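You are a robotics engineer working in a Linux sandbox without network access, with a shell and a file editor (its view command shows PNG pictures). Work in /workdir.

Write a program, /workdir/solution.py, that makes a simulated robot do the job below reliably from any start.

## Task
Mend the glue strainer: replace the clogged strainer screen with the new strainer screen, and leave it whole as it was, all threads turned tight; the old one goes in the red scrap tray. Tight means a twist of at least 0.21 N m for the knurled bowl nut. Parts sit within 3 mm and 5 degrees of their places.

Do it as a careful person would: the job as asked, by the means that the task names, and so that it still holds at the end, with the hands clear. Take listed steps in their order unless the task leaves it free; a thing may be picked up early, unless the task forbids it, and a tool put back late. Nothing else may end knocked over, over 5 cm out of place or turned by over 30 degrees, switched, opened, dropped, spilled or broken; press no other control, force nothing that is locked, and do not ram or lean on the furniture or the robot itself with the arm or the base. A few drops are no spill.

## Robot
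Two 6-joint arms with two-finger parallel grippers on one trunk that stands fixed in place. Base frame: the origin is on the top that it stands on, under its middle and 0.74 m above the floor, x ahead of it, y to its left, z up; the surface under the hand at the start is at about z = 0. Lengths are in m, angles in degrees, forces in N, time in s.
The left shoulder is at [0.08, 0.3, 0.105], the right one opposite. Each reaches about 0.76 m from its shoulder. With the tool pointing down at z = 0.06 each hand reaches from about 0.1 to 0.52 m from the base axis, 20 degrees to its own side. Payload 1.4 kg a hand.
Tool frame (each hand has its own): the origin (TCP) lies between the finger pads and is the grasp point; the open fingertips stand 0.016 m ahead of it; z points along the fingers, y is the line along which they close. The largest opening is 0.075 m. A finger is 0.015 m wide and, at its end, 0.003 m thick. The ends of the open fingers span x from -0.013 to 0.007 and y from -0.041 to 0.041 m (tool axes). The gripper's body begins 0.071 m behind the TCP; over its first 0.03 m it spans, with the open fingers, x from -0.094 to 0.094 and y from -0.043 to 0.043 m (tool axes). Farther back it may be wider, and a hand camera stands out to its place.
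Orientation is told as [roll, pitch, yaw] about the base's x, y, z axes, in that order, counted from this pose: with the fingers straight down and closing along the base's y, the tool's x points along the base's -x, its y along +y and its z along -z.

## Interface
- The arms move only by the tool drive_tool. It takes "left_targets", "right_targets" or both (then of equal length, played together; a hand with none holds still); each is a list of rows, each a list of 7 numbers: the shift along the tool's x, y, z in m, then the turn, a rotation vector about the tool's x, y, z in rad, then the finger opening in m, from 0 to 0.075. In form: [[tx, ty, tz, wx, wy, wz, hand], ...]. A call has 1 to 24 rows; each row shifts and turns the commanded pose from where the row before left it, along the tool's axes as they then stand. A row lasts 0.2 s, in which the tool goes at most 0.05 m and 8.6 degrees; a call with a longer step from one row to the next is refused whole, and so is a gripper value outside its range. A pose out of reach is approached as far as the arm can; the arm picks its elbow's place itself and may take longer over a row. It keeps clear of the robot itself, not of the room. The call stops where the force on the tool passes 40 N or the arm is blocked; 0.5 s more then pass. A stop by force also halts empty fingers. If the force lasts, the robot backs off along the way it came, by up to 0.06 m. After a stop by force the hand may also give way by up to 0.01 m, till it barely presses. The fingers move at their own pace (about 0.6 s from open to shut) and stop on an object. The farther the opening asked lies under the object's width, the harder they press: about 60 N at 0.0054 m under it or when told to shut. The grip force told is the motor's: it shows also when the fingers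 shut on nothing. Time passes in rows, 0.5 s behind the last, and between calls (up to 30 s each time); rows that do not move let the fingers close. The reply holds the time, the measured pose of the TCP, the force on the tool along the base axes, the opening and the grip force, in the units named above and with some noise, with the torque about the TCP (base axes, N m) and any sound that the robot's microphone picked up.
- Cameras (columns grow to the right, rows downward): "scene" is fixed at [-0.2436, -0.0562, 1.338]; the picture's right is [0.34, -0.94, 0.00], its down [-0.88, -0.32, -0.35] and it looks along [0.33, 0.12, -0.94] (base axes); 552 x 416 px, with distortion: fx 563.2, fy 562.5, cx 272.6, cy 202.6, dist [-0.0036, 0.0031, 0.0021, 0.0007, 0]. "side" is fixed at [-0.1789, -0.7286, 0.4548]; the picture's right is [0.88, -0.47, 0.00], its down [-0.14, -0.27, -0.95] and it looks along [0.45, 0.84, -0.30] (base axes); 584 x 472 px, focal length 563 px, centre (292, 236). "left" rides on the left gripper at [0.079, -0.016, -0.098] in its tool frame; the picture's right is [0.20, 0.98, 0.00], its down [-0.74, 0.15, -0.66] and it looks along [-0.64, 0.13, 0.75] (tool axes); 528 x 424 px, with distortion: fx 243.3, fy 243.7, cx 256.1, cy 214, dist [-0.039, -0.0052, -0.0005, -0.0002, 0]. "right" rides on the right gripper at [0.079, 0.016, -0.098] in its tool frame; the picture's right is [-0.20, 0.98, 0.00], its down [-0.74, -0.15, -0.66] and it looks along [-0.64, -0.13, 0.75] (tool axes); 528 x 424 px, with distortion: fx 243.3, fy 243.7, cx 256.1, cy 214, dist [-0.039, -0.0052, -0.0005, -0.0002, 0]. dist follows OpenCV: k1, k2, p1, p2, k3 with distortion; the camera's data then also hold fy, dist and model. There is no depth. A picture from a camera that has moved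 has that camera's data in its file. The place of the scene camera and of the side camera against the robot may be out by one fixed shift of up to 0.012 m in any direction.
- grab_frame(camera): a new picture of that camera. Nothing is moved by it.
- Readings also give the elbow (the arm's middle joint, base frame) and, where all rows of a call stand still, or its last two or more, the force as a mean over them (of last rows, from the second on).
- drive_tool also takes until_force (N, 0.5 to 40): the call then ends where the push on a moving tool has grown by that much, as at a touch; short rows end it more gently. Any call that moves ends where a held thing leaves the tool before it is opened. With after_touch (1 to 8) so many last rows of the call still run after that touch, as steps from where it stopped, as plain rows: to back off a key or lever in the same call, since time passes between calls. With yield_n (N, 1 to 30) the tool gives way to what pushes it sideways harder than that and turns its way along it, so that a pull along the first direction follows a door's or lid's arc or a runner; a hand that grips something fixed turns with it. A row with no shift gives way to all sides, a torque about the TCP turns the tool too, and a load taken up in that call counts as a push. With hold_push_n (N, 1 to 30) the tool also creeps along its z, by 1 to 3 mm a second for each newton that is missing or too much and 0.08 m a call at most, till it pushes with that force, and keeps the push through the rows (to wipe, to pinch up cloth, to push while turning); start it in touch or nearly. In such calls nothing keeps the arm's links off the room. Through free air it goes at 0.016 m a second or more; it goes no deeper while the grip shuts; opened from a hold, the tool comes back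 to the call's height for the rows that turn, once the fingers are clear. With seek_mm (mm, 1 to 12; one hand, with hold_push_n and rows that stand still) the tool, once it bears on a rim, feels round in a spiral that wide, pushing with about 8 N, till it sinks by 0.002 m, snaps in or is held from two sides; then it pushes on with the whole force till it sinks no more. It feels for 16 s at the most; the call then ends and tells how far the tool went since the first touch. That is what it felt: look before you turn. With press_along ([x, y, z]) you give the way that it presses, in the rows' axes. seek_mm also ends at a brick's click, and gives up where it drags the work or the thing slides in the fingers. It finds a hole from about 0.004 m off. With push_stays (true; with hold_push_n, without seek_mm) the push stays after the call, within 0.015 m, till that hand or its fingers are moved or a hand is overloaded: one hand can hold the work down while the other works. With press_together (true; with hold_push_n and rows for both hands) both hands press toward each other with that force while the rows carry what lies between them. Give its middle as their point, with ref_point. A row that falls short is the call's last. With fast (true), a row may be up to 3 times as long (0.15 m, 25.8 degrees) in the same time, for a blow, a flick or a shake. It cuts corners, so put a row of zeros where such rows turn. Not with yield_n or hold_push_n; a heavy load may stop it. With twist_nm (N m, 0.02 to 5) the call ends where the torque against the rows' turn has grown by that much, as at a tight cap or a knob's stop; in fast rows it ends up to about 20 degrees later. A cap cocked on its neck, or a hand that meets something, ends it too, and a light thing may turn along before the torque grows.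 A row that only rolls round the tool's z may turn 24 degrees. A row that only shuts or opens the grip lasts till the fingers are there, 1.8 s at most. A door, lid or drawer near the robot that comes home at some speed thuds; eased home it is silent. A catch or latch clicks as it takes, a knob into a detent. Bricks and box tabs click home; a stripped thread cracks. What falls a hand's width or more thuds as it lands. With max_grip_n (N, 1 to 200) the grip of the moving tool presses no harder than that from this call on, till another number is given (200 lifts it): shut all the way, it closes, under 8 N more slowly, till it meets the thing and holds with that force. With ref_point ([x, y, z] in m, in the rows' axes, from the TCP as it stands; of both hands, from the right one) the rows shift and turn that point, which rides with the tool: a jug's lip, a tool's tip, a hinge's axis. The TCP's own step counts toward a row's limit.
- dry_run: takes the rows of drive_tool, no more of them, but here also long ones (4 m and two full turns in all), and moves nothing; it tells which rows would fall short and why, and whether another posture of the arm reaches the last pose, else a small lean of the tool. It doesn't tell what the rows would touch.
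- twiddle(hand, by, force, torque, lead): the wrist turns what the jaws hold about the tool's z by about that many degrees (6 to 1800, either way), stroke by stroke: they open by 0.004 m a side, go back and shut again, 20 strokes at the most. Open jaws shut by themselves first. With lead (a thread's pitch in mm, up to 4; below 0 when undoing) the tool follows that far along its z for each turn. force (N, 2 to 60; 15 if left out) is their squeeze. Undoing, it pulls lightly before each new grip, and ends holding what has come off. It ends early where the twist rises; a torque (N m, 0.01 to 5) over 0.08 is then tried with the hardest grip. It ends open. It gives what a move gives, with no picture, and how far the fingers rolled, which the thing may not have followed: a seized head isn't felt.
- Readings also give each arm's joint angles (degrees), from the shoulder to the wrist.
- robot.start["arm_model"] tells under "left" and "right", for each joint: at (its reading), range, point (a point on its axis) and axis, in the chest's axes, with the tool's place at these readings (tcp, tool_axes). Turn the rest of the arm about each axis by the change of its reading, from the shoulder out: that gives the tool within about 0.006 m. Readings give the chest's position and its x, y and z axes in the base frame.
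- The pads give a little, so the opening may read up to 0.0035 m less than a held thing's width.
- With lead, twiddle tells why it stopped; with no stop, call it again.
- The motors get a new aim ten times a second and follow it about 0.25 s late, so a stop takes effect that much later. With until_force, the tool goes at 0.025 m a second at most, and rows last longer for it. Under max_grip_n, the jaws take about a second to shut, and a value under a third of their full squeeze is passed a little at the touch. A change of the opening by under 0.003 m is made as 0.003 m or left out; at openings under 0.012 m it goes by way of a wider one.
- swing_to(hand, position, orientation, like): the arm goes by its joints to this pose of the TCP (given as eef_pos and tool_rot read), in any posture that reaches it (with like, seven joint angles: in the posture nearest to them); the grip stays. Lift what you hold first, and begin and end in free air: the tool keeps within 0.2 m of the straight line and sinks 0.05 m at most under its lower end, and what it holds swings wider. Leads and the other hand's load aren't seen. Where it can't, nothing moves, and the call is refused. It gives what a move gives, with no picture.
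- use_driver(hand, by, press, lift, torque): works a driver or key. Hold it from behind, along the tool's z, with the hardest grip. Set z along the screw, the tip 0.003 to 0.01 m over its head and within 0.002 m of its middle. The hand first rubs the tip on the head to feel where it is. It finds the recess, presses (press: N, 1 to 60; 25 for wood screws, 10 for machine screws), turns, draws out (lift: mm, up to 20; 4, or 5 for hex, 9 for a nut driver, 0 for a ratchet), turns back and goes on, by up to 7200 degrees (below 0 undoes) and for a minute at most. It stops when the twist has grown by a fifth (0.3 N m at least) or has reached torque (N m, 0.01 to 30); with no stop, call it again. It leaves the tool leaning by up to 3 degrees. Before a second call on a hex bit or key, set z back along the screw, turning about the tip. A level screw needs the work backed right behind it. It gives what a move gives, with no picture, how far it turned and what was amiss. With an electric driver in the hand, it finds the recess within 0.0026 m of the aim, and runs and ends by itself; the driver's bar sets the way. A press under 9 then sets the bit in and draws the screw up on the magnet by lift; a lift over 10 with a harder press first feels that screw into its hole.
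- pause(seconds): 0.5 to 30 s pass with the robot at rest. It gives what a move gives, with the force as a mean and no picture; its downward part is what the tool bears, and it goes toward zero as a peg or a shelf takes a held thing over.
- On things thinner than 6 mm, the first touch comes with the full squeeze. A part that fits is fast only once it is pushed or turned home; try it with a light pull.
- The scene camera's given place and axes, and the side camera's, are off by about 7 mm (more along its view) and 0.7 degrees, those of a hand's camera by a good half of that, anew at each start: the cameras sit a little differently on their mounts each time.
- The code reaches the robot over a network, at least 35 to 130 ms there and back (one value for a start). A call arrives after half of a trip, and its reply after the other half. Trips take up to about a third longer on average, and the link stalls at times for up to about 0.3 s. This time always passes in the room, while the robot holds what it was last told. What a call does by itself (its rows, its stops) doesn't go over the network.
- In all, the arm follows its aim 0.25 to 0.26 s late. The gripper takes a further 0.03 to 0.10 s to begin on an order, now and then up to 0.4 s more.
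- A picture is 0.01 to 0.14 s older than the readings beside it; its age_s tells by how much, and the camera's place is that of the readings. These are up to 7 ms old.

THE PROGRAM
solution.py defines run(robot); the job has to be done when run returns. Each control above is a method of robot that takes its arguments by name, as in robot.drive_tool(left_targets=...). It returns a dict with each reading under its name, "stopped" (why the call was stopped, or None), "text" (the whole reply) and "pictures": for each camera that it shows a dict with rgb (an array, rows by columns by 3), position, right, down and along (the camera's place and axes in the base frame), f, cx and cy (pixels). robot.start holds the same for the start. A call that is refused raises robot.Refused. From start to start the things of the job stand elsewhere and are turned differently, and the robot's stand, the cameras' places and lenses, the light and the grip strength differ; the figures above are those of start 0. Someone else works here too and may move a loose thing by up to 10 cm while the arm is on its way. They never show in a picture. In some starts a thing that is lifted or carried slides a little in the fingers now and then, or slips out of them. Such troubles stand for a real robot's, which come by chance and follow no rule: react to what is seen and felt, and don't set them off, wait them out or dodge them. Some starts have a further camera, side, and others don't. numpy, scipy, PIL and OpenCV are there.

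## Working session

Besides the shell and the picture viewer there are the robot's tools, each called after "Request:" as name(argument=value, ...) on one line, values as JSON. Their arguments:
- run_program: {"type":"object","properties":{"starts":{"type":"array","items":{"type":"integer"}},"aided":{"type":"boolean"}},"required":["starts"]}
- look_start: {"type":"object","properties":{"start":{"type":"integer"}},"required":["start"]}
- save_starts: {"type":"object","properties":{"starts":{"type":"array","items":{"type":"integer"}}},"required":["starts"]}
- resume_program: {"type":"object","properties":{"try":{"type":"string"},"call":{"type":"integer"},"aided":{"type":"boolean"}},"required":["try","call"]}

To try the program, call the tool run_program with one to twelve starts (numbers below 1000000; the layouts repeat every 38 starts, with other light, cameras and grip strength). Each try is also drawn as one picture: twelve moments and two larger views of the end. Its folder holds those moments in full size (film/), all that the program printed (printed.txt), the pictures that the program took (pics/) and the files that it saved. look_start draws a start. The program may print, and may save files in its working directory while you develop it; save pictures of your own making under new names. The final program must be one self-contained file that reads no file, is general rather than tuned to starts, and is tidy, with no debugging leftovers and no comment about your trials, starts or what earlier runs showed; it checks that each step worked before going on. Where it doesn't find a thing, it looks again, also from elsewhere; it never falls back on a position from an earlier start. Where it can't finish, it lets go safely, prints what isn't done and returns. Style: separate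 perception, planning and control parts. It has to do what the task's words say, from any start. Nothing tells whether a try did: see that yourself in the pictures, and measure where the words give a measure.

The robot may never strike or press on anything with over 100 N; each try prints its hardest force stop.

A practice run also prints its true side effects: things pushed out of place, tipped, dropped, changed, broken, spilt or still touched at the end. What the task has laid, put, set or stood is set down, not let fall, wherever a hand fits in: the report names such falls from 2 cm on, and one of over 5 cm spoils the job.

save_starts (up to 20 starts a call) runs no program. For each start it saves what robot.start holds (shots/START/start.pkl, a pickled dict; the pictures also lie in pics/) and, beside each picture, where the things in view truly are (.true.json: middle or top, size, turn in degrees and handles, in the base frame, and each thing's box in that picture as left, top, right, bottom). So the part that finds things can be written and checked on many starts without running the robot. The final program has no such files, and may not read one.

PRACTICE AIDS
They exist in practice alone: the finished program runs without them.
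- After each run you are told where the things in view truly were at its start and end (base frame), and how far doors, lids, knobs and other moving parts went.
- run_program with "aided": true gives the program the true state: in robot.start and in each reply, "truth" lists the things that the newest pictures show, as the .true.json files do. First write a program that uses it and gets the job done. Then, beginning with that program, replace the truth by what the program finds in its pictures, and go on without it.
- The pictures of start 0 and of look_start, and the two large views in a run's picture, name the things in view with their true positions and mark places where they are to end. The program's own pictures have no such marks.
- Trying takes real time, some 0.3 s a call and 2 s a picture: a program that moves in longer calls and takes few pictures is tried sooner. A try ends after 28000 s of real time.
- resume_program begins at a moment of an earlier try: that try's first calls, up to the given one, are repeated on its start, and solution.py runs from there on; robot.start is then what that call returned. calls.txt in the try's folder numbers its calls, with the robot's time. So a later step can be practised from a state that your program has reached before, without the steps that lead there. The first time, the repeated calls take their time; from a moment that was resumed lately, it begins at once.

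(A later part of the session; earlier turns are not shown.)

View /workdir/view/m.png

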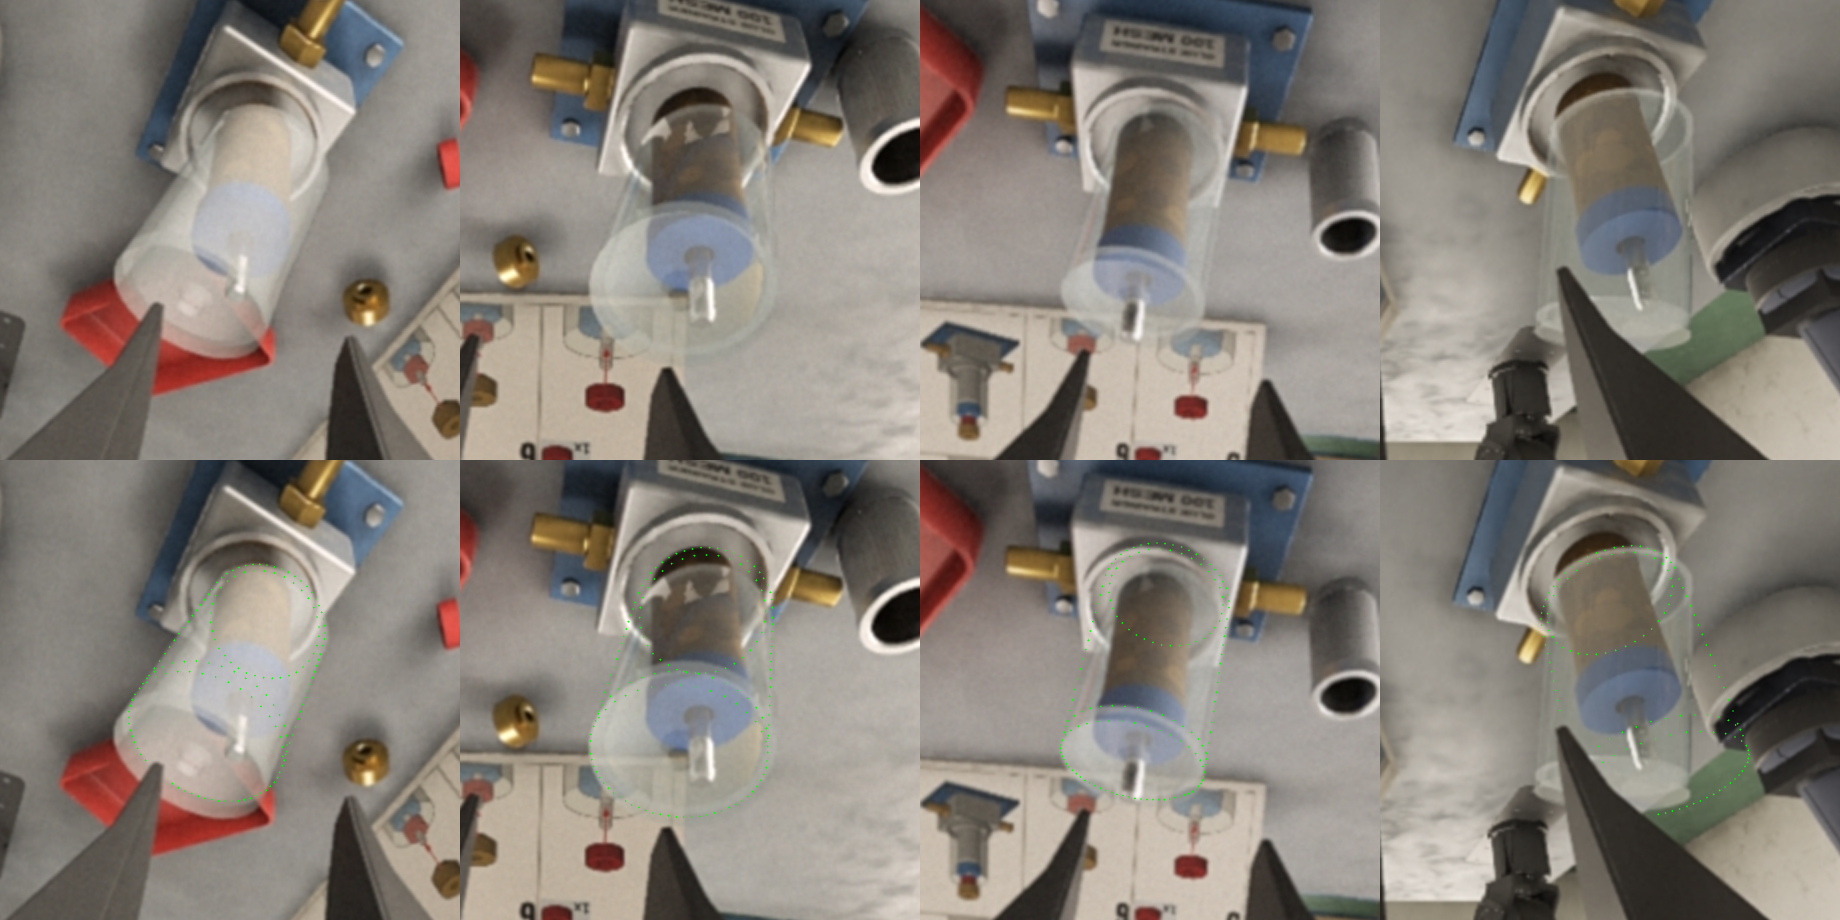

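```bash
cd /workdir && wc -l src/*.py && cat build.py && cat src/00_head.py src/10_geometry.py src/20_vision.py
```

```text
    29 src/00_head.py
   330 src/10_geometry.py
   272 src/20_vision.py
   206 src/21_things.py
   133 src/22_model.py
   278 src/23_finding.py
   264 src/30_planning.py
   176 src/40_control.py
   717 src/50_task.py
  2405 total
import sys,glob,re
mode=sys.argv[1]
s='\n\n\n'.join(open(f).read().strip('\n') for f in sorted(glob.glob('/workdir/src/*.py')))+'\n'
if mode=='final':
    s=re.sub(r'^ *LOG\(.*\n','',s,flags=re.M).replace('except Trouble as trouble:\n                self.recover','except Trouble:\n                self.recover')
else:
    s+=open('/workdir/tools/devlog.py').read()+open('/workdir/tools/devhook.py').read()
    for a in sys.argv[2:]:
        if ':' in a: r,n=a.split(':'); s+=f"REPLAY=({glob.glob('/workdir/runs/'+r+'*')[0]+'/calls.pkl'!r},{n})\n"
        else: s+=open(a).read()
open('/workdir/solution.py','w').write(s); compile(s,'solution.py','exec'); print(len(s.splitlines()),'lines')
"""Replace the clogged screen of the glue strainer and close the strainer again.

The file has five parts: geometry (poses, arms, the things of the job), perception
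(finding those things in pictures), planning (grips and free paths), control (moving
one arm) and the task, which uses the others step by step.
Lengths are in m and angles in rad. A pose is a 4 x 4 matrix in the base frame.
"""
import copy
from contextlib import suppress
from dataclasses import dataclass, replace
from functools import partial

import cv2
import numpy as np
from scipy import ndimage
from scipy.optimize import least_squares
from scipy.sparse.csgraph import dijkstra
from scipy.spatial.transform import Rotation

MM = 0.001
DEG = np.pi / 180
UP = np.array([0.0, 0.0, 1.0])
SIDES = ("left", "right")


class Trouble(Exception):
    """A step did not work out."""


# ======================================================================================
# Geometry
# ======================================================================================

FINGERS_DOWN = np.diag([-1.0, 1.0, -1.0])


def unit(v):
    return v / np.maximum(np.linalg.norm(v, axis=-1, keepdims=True), 1e-12)


def wrap(angle):
    return (angle + np.pi) % (2 * np.pi) - np.pi


def turn(vector):
    """Rotation matrices of rotation vectors."""
    vector = np.array(vector, float)
    matrices = Rotation.from_rotvec(vector.reshape(-1, 3)).as_matrix()
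    return matrices.reshape(vector.shape + (3,))


def turn_vector(matrix):
    """Rotation vectors of rotation matrices."""
    vectors = Rotation.from_matrix(matrix.reshape(-1, 3, 3)).as_rotvec()
    return vectors.reshape(matrix.shape[:-1])


def pose(place=(0, 0, 0), axes=np.eye(3)):
    place, axes = np.asarray(place, float), np.asarray(axes, float)
    result = np.zeros(np.broadcast_shapes(place.shape[:-1], axes.shape[:-2]) + (4, 4))
    result[..., :3, :3], result[..., :3, 3], result[..., 3, 3] = axes, place, 1
    return result


def level_pose(x, y, yaw=0.0, z=0.0):
    """Poses of things that stand upright."""
    x, y, yaw, z = np.broadcast_arrays(x, y, yaw, z)
    return pose(np.stack([x, y, z], -1), turn(yaw[..., None] * UP))


def place_of(frame):
    return frame[..., :3, 3]


def yaw_of(frame):
    return np.arctan2(frame[..., 1, 0], frame[..., 0, 0])


def apart(frame, other):
    """The level distance between two poses."""
    return np.linalg.norm(frame[:2, 3] - other[:2, 3])


def inverse(frame):
    back = np.swapaxes(frame[..., :3, :3], -1, -2)
    return pose(-(back @ frame[..., :3, 3:])[..., 0], back)


def carry(frame, points):
    """Points (..., n, 3) given in a frame, expressed in that frame's parent."""
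    return points @ np.swapaxes(frame[..., :3, :3], -1, -2) + frame[..., None, :3, 3]


def nudge(frame, step):
    """A pose shifted by step[:3] and turned about its origin by step[3:], in parent axes."""
    step = np.asarray(step, float)
    return pose(place_of(frame) + step[..., :3], turn(step[..., 3:]) @ frame[..., :3, :3])


def step_between(start, end):
    """The nudge that takes start to end."""
    change = end[..., :3, :3] @ np.swapaxes(start[..., :3, :3], -1, -2)
    return np.concatenate([place_of(end) - place_of(start), turn_vector(change)], -1)


def raised(frame, height):
    return pose(place_of(frame) + np.multiply.outer(height, UP), frame[..., :3, :3])


def squared_up(axes):
    """The rotation matrix nearest to three rounded axes, given as rows."""
    u, _, vt = np.linalg.svd(np.transpose(axes))
    return u @ vt


@dataclass
class Solid:
    """A box, or a cylinder along its z, grown all round by `pad`."""
    frame: np.ndarray
    half: tuple
    round: bool = False
    pad: float = 0.0

    def moved(self, frame):
        return Solid(frame @ self.frame, self.half, self.round, self.pad)

    def distance(self, points):
        local = np.abs((points - place_of(self.frame)) @ self.frame[:3, :3])
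        if self.round:
            local = np.stack([np.hypot(local[..., 0], local[..., 1]), local[..., 2]], -1)
        beyond = local - (self.half[1:] if self.round else self.half)
        outside = np.sqrt((np.maximum(beyond, 0) ** 2).sum(-1))
        return outside + np.minimum(beyond.max(-1), 0) - self.pad

    def corners(self):
        """Points whose convex hull is about the solid."""
        x, y, z = np.add(self.half, self.pad)
        if self.round:
            rim = [(x * np.cos(a), x * np.sin(a)) for a in np.arange(24) * np.pi / 12]
        else:
            rim = [(x, y), (-x, y), (-x, -y), (x, -y)]
        return carry(self.frame, np.array([(*xy, h) for xy in rim for h in (-z, z)]))


def box(half_x, half_y, bottom, top, x=0.0, y=0.0):
    return Solid(pose((x, y, (bottom + top) / 2)), (half_x, half_y, (top - bottom) / 2))


def drum(radius, bottom, top, x=0.0, y=0.0):
    return Solid(pose((x, y, (bottom + top) / 2)), (radius, radius, (top - bottom) / 2), True)


def capsule(start, end, radius):
    span = np.subtract(end, start)
    axes = Rotation.align_vectors([unit(span)], [UP])[0].as_matrix()
    return Solid(pose(np.add(start, end) / 2, axes), (0, 0, np.linalg.norm(span) / 2), True, radius)


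class Chain:
    """The six joints of an arm as its motors know them."""
    JOINTS = [0, 1, 3, 4, 5, 6]

    def __init__(self, start, side):
        model, chest = start["arm_model"][side], np.array(start["chest position"])
        self.zero = np.array(model["at"])[self.JOINTS] * DEG
        self.low, self.high = np.array(model["range"])[self.JOINTS].T * DEG
        self.points = np.array(model["point"])[self.JOINTS] + chest
        self.axes = unit(np.array(model["axis"])[self.JOINTS])
        self.cross = np.cross(np.eye(3), self.axes[:, None])
        self.tool = pose(model["tcp"] + chest, squared_up(model["tool_axes"]))
        self.base = self.points[0, :2]

    def moved(self, frame):
        other = copy.copy(self)
        other.points, other.axes = carry(frame, self.points), self.axes @ frame[:3, :3].T
        other.cross = np.cross(np.eye(3), other.axes[:, None])
        other.tool, other.base = frame @ self.tool, other.points[0, :2]
        return other

    def links(self, q):
        """How each link has moved from the model's posture: (..., 6, 4, 4)."""
        angle = (q - self.zero)[..., None, None]
        axes = np.eye(3) + np.sin(angle) * self.cross + (1 - np.cos(angle)) * (self.cross @ self.cross)
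        moves = pose(self.points - (axes @ self.points[..., None])[..., 0], axes)
        for i in range(1, 6):
            moves[..., i, :, :] = moves[..., i - 1, :, :] @ moves[..., i, :, :]
        return moves

    def forward(self, q):
        return self.links(q)[..., 5, :, :] @ self.tool

    def skeleton(self, q):
        """The tool's pose and a point and the direction of each joint's axis."""
        moves = self.links(q)
        points = carry(moves, self.points[:, None])[..., 0, :]
        axes = (moves[..., :3, :3] @ self.axes[..., None])[..., 0]
        return moves[..., 5, :, :] @ self.tool, points, axes

    def bearing(self, place):
        """The direction in which a place lies from this arm's foot."""
        return np.arctan2(place[..., 1] - self.base[1], place[..., 0] - self.base[0])

    def solve(self, goal, seed=None):
        """Joint angles for tool poses, with the elbow up; NaN where there are none."""
        q = np.zeros(goal.shape[:-2] + (6,))
        if seed is None:
            q[...] = np.array([0, 10, 100, 60, 90, 0]) * DEG
            q[..., 0] = self.bearing(place_of(goal)) * self.axes[0, 2]
        else:
            q[...] = seed
        for _ in range(20):
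            tool, points, axes = self.skeleton(q)
            miss = step_between(tool, goal) * [1, 1, 1, 0.2, 0.2, 0.2]
            if np.abs(miss).max() < 1e-6:
                break
            rates = np.concatenate([np.cross(axes, place_of(tool)[..., None, :] - points), 0.2 * axes], -1)
            normal = rates @ np.swapaxes(rates, -1, -2) + 1e-5 * np.eye(6)
            change = np.linalg.solve(normal, rates @ miss[..., None])[..., 0]
            q += change / np.maximum(1, np.abs(change).max(-1, keepdims=True) / 0.5)
        q[np.abs(miss).max(-1) > 1e-4] = np.nan
        return q

    def levers(self, q):
        """The lever with which the hand's weight turns each joint."""
        tool, points, axes = self.skeleton(q)
        middle = carry(tool, np.array([[-0.044, 0, -0.12]]))
        return (axes * np.cross(middle - points, -UP)).sum(-1)


@dataclass(eq=False)
class Thing:
    """Something that stands on the top. Its frame lies in its underside."""
    name: str
    body: list          # solids in that frame


STANDING, LYING, FLIPPED = 0.0, np.pi / 2, np.pi       # tilts of a part about its frame's y


@dataclass(eq=False)
class Part:
    """A round part of the strainer. Its frame is level and lies under its middle, however it is tilted."""
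    name: str
    radius: float
    height: float
    hole: float         # radius of the hole in its top
    hub: float          # height of a narrower lower end
    seat: float         # height of its underside in the whole strainer
    entry: float        # height of its underside from which on it has to be well centred
    reach: float        # height above its underside down to which the fingertips go
    tint: str           # how it stands out, see TINTS
    squeeze: float      # grip force, N
    pitch: float        # the hand's lean that suits it best
    one_way: bool       # whether its two ends differ
    tilt: float = STANDING

    def lies(self):
        return abs(np.sin(self.tilt)) > abs(np.cos(self.tilt))

    def top(self):
        return abs(np.cos(self.tilt)) * self.height + abs(np.sin(self.tilt)) * 2 * self.radius

    def tilted(self, tilt):
        return replace(self, tilt=tilt)

    def shape(self):
        """Where its underside and its axis are in its frame."""
        axes = turn([0, self.tilt, 0])
        return pose(self.top() / 2 * UP - self.height / 2 * axes[:, 2], axes)

    @property
    def body(self):
        return [drum(self.radius, 0, self.height).moved(self.shape())]


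def strainer_parts():
    """The parts on the stud from the bottom up, and the new screen."""
    def part(name, sizes, tint, squeeze, pitch, one_way=False):
        return Part(name, *np.array(sizes) * MM, tint, squeeze, pitch * DEG, one_way)

    stack = [part("clogged screen", (17.4, 62, 13.4, 0, 42, 50, 34), "brass", 25, 20),
             part("retainer", (18.4, 11, 4.8, 0, 104, 144, 1.5), "blue", 35, 10),
             part("bowl", (27.6, 82, 4.8, 0, 42, 66, 50), "glassy", 25, 25, one_way=True),
             part("collar", (12.35, 9, 4.8, 0, 124, 144, 1.5), "red", 35, 10),
             part("nut", (15.9, 18, 4.1, 5, 133, 144, 3), "brass", 60, 10, one_way=True)]
    return stack, part("new screen", (17.4, 62, 13.4, 0, 42, 50, 34), "any", 25, 20)


HUB_RADIUS = 8.3 * MM
BOWL_WALL, BOWL_TOP = 2.5 * MM, 6 * MM
STUD_RADIUS, STUD_TOP = 4 * MM, 143.4 * MM
THREAD_PITCH, THREAD_TURNS = 1.25 * MM, 6
STUD = drum(STUD_RADIUS, 0.042, STUD_TOP)
STRAINER = Thing("strainer", [box(0.045, 0.060, 0, 0.009), box(0.034, 0.036, 0, 0.042),
                              box(0.010, 0.073, 0.014, 0.034), drum(0.0315, 0.042, 0.049), STUD])

TRAY_HALF, TRAY_FLOOR, TRAY_HEIGHT = (0.065, 0.055), 0.004, 0.030
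TRAY = Thing("scrap tray", [wall for side in (-1, 1) for wall in (
    box(2 * MM, TRAY_HALF[1], 0, TRAY_HEIGHT, x=side * (TRAY_HALF[0] - 2 * MM)),
    box(TRAY_HALF[0], 2 * MM, 0, TRAY_HEIGHT, y=side * (TRAY_HALF[1] - 2 * MM)))])

# The leaflet's frame lies in the middle of its front edge, x pointing to its back.
LEAFLET_HALF_WIDTH, LEAFLET_LENGTH = 0.21, 0.306
LEAFLET_BOARD = pose(axes=turn([0, 30 * DEG, 0]))
LEAFLET = Thing("leaflet", [box(0.004, LEAFLET_HALF_WIDTH, 0, LEAFLET_LENGTH, x=0.004).moved(LEAFLET_BOARD),
                            box(0.097, LEAFLET_HALF_WIDTH, 0, 0.006, x=0.097),
                            box(0.020, 0.175, 0, 0.19, x=0.13)])

BENCH = np.array([(-0.23, 0.42), (-0.62, 0.62)])    # how far the top reaches from the strainer, in x and y

MAST = [drum(0.051, 0, 0.05), drum(0.046, 0, 0.075), drum(0.036, 0, 0.11, x=-0.004),
        capsule((-0.015, 0, 0.11), (-0.165, 0, 0.55), 0.022)]

FINGER_TIP = 16 * MM
FULL_OPENING = 0.075


def hand_spheres(side, opening):
    """Rows of (x, y, z, radius) in the tool frame that cover the gripper and its camera."""
    spheres = []
    for z, back, radius in [(14, -5, 2), (8, -8, 2.5), (0, -15, 3), (-10, -24, 4), (-22, -35, 6),
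                            (-36, -50, 9), (-52, -80, 12)]:
        front = 8 - radius
        for x in np.linspace(back, front, int((front - back) / (2 * radius + 6)) + 2):
            spheres += [(x, s * (opening / MM / 2 + radius), z, radius) for s in (-1, 1)]
    spheres += [(x, y, -90, 21) for x in (-74, -44, -13) for y in (-26, 0, 26)]
    spheres += [(-44, 0, z, 35) for z in (-125, -160, -195)] + [(-80, 0, -122, 22)]
    spheres += [(x, 0, -133 + x / 5, 9) for x in (0, 16, 32, 48, 64)]
    spheres += [(84, -16 if side == "left" else 16, -109, 19)]
    return np.array(spheres) * MM


def part_spheres(part, in_hand):
    """Rows of (x, y, z, radius) in the tool frame that cover a held part."""
    size = min(part.height / 2, part.radius / 2)
    heights = np.linspace(size, part.height - size, int(part.height / size / 2))
    centres = [((part.radius - size) * np.cos(a), (part.radius - size) * np.sin(a), z)
               for a in np.arange(8) * np.pi / 4 for z in heights]
    return np.c_[carry(in_hand @ part.shape(), np.array(centres)), np.full(len(centres), size)]


def foot_plate(chain):
    return box(0.038, 0.102, 0, 0.008, *chain.base)


def arm_capsules(chain, q, whole=True):
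    """An arm as an obstacle; without `whole`, just what its own hand can run into."""
    tool, points, _ = chain.skeleton(q)
    solids = [capsule([*chain.base, 0], points[0], 0.045), capsule(points[0], points[1], 0.045),
              capsule(points[1], points[2], 0.04)]
    if whole:
        hand = carry(tool, np.array([(-44, 0, -195), (-44, 0, -70), (-20, -45, -55), (-20, 45, -55),
                                     (0, -38, 5), (0, 38, 5), (0, 0, -130), (84, 0, -109)]) * MM)
        solids += [capsule(points[2], points[3], 0.07), capsule(points[3], points[4], 0.055),
                   capsule(hand[0], hand[1], 0.06), capsule(hand[2], hand[4], 0.03),
                   capsule(hand[3], hand[5], 0.03), capsule(hand[6], hand[7], 0.035)]
    return solids


# ======================================================================================
# Perception
# ======================================================================================

# A tint is a direction in log(red, green, blue) in which a thing stands out.
TINTS = {"blue": (-1, 0, 1), "not blue": (1, 0, -1), "red": (1, -1, 0), "brass": (0.6, 0.6, -0.9),
         "dark": (-0.4, -0.4, -0.4), "light": (0.4, 0.4, 0.4), "glassy": (-7, 3.5, 3.5), "any": (0, 0, 0)}


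def ramp(value, low, high):
    return np.clip((value - low) / (high - low), 0, 1)


def blocked(eye, points, solids, grow=0.0):
    """Whether a solid lies between the eye and each point."""
    hidden = np.zeros(points.shape[:-1], bool)
    for solid in solids:
        half = np.add(solid.half, solid.pad + grow)
        start = (eye - place_of(solid.frame)) @ solid.frame[:3, :3]
        span = (points - eye) @ solid.frame[:3, :3]
        span = np.where(np.abs(span) < 1e-9, 1e-9, span)
        ends = (-half - start) / span, (half - start) / span
        enter, leave = np.minimum(*ends).max(-1), np.maximum(*ends).min(-1)
        if solid.round:
            square = (span[..., :2] ** 2).sum(-1)
            middle = -(span[..., :2] @ start[:2]) / square
            width = middle ** 2 - (start[:2] @ start[:2] - half[0] ** 2) / square
            width = np.sign(width) * np.sqrt(np.abs(width))
            enter, leave = np.maximum(enter, middle - width), np.minimum(leave, middle + width)
        hidden |= (enter < leave) & (enter > 0) & (enter < 1)
    return hidden


class View:
    """A picture, the camera that took it, and maps of its colours and edges."""

    def __init__(self, picture):
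        self.given = pose(picture["position"], squared_up([picture[k] for k in ("right", "down", "along")]))
        self.frame = self.given
        self.focal = np.array([picture["f"], picture.get("fy", picture["f"])])
        self.centre = np.array([picture["cx"], picture["cy"]])
        self.dist = picture.get("dist", np.zeros(5))
        self.rgb = cv2.GaussianBlur(np.asarray(picture["rgb"], np.float32), (0, 0), 0.5)
        self.size = np.array(self.rgb.shape[1::-1])
        self.open = np.ones(self.rgb.shape[:2], np.uint8)      # 0 where the hand itself shows
        self.maps = {}
        self.height_doubt = 0.0     # how far the camera's height over the top may be off
        self.robot = []             # solids: the robot as it stood

    def eye(self):
        return place_of(self.frame)

    def pixels(self, points):
        """Where points show; far outside the picture if they lie behind or beside the camera."""
        local = (points - self.eye()) @ self.frame[:3, :3]
        depth = np.maximum(local[..., 2], 1e-6)
        x, y = local[..., 0] / depth, local[..., 1] / depth
        k1, k2, p1, p2, k3 = self.dist
        r2 = np.minimum(x * x + y * y, 3.0)
        gain = 1 + r2 * (k1 + r2 * (k2 + r2 * k3))
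        bent = [x * (gain + 2 * p1 * y) + p2 * r2, y * (gain + 2 * p2 * x) + p1 * r2]
        return np.clip(np.stack(bent, -1) * self.focal + self.centre, -1e4, 1e4)

    def at(self, image, pixels):
        """The values of a map at pixels; 0 outside it and on the hand."""
        column, row = np.moveaxis(np.rint(pixels).astype(int), -1, 0)
        inside = (column > 0) & (column < self.size[0] - 1) & (row > 0) & (row < self.size[1] - 1)
        column, row = column * inside, row * inside
        return image[row, column] * (inside & (self.open[row, column] > 0))

    def shows(self, points):
        return self.at(self.open, self.pixels(points)) > 0

    def leave_out(self, corners):
        hull = cv2.convexHull(np.rint(self.pixels(corners)).astype(np.int32))
        cv2.fillConvexPoly(self.open, hull, 0)
        cv2.polylines(self.open, [hull], True, 0, 4)

    def colours_at(self, pixels):
        pixels = pixels.astype(np.float32)
        return cv2.remap(self.rgb, pixels[..., 0], pixels[..., 1], cv2.INTER_LINEAR,
                         borderMode=cv2.BORDER_REPLICATE)

    def map(self, name):
        """How much each pixel has a colour, or how light it is; the bare top counts as grey."""
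        if name not in self.maps:
            logs = np.log(self.rgb + 8)
            top = self.pixels(np.mgrid[-0.04:0.3:0.01, -0.45:0.45:0.01, 0:1].reshape(3, -1).T)
            top = top[self.at(self.open, top) > 0]
            grey = np.log(self.colours_at(top[None])[0] + 8) if len(top) > 100 else logs.reshape(-1, 3)
            level = logs.mean(-1) - np.median(grey.mean(1))
            red, green, blue = np.moveaxis(logs - np.median(grey - grey.mean(1, keepdims=True), 0), -1, 0)
            self.maps.update(red=ramp(red - green, 0.4, 0.7), blue=ramp(blue - red, 0.2, 0.5),
                             brass=ramp(green - blue, 0.2, 0.5) * ramp(red - green, -0.05, 0.05),
                             coloured=ramp(np.ptp([red, green, blue], axis=0), 0.2, 0.45),
                             level=level,
                             glassy=cv2.GaussianBlur((green + blue) / 2 - red, (0, 0), 1.2))
        return self.maps[name]

    def edges(self, blur):
        """Complex map: the strength of edges, from 0 to 1, at twice the angle of their normal."""
        if blur not in self.maps:
            logs = cv2.GaussianBlur(np.log(self.rgb + 20), (0, 0), 0.7)
            dx, dy = (cv2.Sobel(logs, -1, *order, scale=1 / 8) for order in ((1, 0), (0, 1)))
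            xx, yy, xy = (cv2.GaussianBlur(m.mean(-1), (0, 0), blur) for m in (dx * dx, dy * dy, dx * dy))
            self.maps[blur] = (xx - yy + 2j * xy) / (xx + yy + 0.015 ** 2 / blur)
        return self.maps[blur]


@dataclass
class Outline:
    """Points on the edges of a thing, as seen from one or many eyes."""
    points: np.ndarray      # (..., n, 3)
    along: np.ndarray       # the edge's direction
    inward: np.ndarray      # toward the side that has the tint
    tint: np.ndarray
    weight: np.ndarray      # (..., n, 1); 0 where the edge is not to be seen

    @staticmethod
    def of(points, along, inward, tint, weight=1.0):
        *vectors, weight = np.broadcast_arrays(points, along, inward, np.array(TINTS[tint], float),
                                               np.asarray(weight, float)[..., None])
        return Outline(*vectors, weight[..., :1])

    @staticmethod
    def join(pieces):
        lead = np.broadcast_shapes(*(piece.points.shape[:-2] for piece in pieces))
        return Outline(*(np.concatenate([np.broadcast_to(a, lead + a.shape[-2:]) for a in arrays], -2)
                         for arrays in zip(*(vars(piece).values() for piece in pieces))))

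    def moved(self, frame):
        axes = np.swapaxes(frame[..., :3, :3], -1, -2)
        return Outline(carry(frame, self.points), self.along @ axes, self.inward @ axes, self.tint, self.weight)

    def part(self, chosen):
        return Outline(*(values[chosen] for values in vars(self).values()))

    def behind(self, solids, eye, grow=1.5 * MM):
        """The outline without what the solids hide."""
        seen = ~blocked(eye, self.points, solids, grow)
        return Outline(self.points, self.along, self.inward, self.tint, self.weight * seen[..., None])


def segment(start, end, inward, count, tint, weight=1.0):
    start, end = np.asarray(start, float)[..., None, :], np.asarray(end, float)[..., None, :]
    points = start + (end - start) * ((np.arange(count)[:, None] + 1) / (count + 1))
    return Outline.of(points, unit(end - start), np.asarray(inward, float)[..., None, :], tint,
                      np.asarray(weight)[..., None])


def arc(radius, height, middle, half, count, tint, weight=1.0):
    """Part of a level circle about the z axis, reaching `half` to either side of the angle `middle`."""
    angles = np.asarray(middle)[..., None] + np.multiply.outer(half, (2 * np.arange(count) + 1) / count - 1)
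    outward = np.stack([np.cos(angles), np.sin(angles), 0 * angles], -1)
    return Outline.of(radius * outward + height * UP, np.cross(UP, outward), -outward, tint,
                      np.asarray(weight)[..., None])


def facing(eye, radius):
    """The direction of the eye from the z axis, and half the angle of a cylinder that it sees."""
    away = np.maximum(np.hypot(eye[..., 0], eye[..., 1]), radius)
    return np.arctan2(eye[..., 1], eye[..., 0]), np.arccos(radius / away)


def flanks(eye, radius, bottom, top, count, tint):
    """The two lines that bound an upright cylinder."""
    middle, half = facing(eye, radius)
    lines = []
    for angle in (middle - half, middle + half):
        outward = np.stack([np.cos(angle), np.sin(angle), 0 * angle], -1)
        foot = radius * outward
        lines.append(segment(foot + bottom * UP, foot + top * UP, -outward, count, tint, half > 0.3))
    return Outline.join(lines)


def drum_outline(eye, radius, bottom, top, count, tint):
    """The silhouette of a cylinder along z."""
    middle, half = facing(eye, radius)
    pieces = [flanks(eye, radius, bottom, top, int(count * (top - bottom) / radius / 7) + 1, tint)]
    for level, shows in ((top, eye[..., 2] > top), (bottom, eye[..., 2] < bottom)):
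        if shows.any():
            pieces.append(arc(radius, level, middle + np.pi, np.pi - half, count, tint, shows))
        if not shows.all():
            pieces.append(arc(radius, level, middle, half, count * 2 // 3, tint, ~shows & (half > 0.3)))
    return Outline.join(pieces)


def box_outline(eye, half_x, half_y, bottom, top, count, tint):
    """The silhouette of a level box from above, without its upright edges."""
    pieces = []
    for x, y in ((1, 0), (0, 1), (-1, 0), (0, -1)):
        outward = np.array([x, y, 0.0])
        middle, side = outward * [half_x, half_y, 0], np.array([-y * half_x, x * half_y, 0])
        middle = middle + np.where((eye - middle) @ outward > 0, bottom, top)[..., None] * UP
        pieces.append(segment(middle - side, middle + side, -outward, count, tint))
    return Outline.join(pieces)


def likeness(view, outline, blur):
    """From about 0 to 1, how well the picture's edges run along outlines (..., n)."""
    pixels = view.pixels(outline.points)
    along = view.pixels(outline.points + 0.2 * MM * outline.along) - pixels
    along = along[..., 0] + 1j * along[..., 1]
    agreement = -(view.at(view.edges(blur), pixels) * np.conj(along) ** 2).real / (np.abs(along) ** 2 + 1e-12)
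    weight = outline.weight[..., 0]
    return (agreement * weight).sum(-1) / np.maximum(weight.sum(-1), 1)


def trace(view, outline, reach):
    """Look across an outline, `reach` pixels either way, for the edges it stands for.

    Returns the pixels found, the normals there, their weights, and which points were in sight.
    """
    pixels = view.pixels(outline.points)
    along = unit(view.pixels(outline.points + 0.1 * MM * outline.along) - pixels)
    normals = np.stack([-along[:, 1], along[:, 0]], 1)
    inward = view.pixels(outline.points + 0.1 * MM * outline.inward) - pixels
    normals *= np.where((normals * inward).sum(1) < 0, -1, 1)[:, None]
    shifts = np.arange(-reach - 1.5, reach + 1.6, 0.25)
    across = pixels[:, None] + shifts[:, None] * normals[:, None]
    colours = np.mean([view.colours_at(across + shift * along[:, None]) for shift in (-1, 0, 1)], 0)
    strength = np.linalg.norm(colours[:, 9:-3] - colours[:, 3:-9], axis=-1)
    logs = np.log(colours + 8)
    tinted = ((logs[:, 12:] - logs[:, :-12]) * outline.tint[:, None]).sum(-1)
    strength = np.where(outline.tint.any(1)[:, None], (strength + 8) * ramp(tinted, 0, 0.2), strength)
    shifts = shifts[6:-6]
    peaks = strength == ndimage.maximum_filter1d(strength, 5, axis=1)
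    peaks[:, [0, -1]] = False
    merit = peaks * np.sqrt(strength) * np.exp(-(shifts / reach) ** 2)
    best = merit.argmax(1)
    in_sight = (view.at(view.open, pixels) > 0) & (outline.weight[:, 0] > 0)
    found = ramp((strength * peaks)[np.arange(len(best)), best], 4, 12) * in_sight
    return pixels + shifts[best, None] * normals, normals, found * outline.weight[:, 0], in_sight


@dataclass
class Fit:
    """A thing's pose as fitted to the edges in one picture."""
    frame: np.ndarray
    rates: np.ndarray       # |rates @ nudge - misses| is how badly a nudged pose fits the edges alone
    misses: np.ndarray
    in_sight: float         # share of the outline that could be seen
    matched: float          # share of that which lies on an edge


EDGE_NOISE = 0.7    # pixels


def fit_outline(view, outline_from, start, spread, reaches, hiders=()):
    """Move a thing from `start` till its outline lies on the picture's edges.

    outline_from(eye) gives the outline in the thing's own frame; `spread` holds the
    standard deviations, or the covariance, of the nudge that may be needed.
    """
    stiffness = np.linalg.inv(np.diag(np.square(spread)) if np.ndim(spread) == 1 else spread)
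    step, probes = np.zeros(6), np.vstack([np.zeros(6), 1e-6 * np.eye(6)])
    for reach in reaches:
        frame = nudge(start, step)
        outline = outline_from(carry(inverse(frame), view.eye()[None])[0])
        found, normals, weight, in_sight = trace(view, outline.moved(frame).behind(hiders, view.eye()), reach)
        for _ in range(4):
            frame = nudge(start, step)
            off = ((found - view.pixels(carry(nudge(frame, probes), outline.points))) * normals).sum(-1)
            trust = np.sqrt(weight / (1 + (off[0] / max(reach / 4, 0.5)) ** 2)) / max(reach / 4, EDGE_NOISE)
            rates, misses = (off[0] - off[1:]).T / 1e-6 * trust[:, None], off[0] * trust
            step += np.linalg.solve(rates.T @ rates + stiffness, rates.T @ misses - stiffness @ step)
    basis, rates = np.linalg.qr(rates)
    on_edge = (weight > 0.3 * outline.weight[:, 0]) & (np.abs(off[0]) < 1)
    return Fit(frame, rates, basis.T @ misses, in_sight.sum() / max((outline.weight > 0).sum(), 1),
               on_edge.sum() / max(in_sight.sum(), 1))
```

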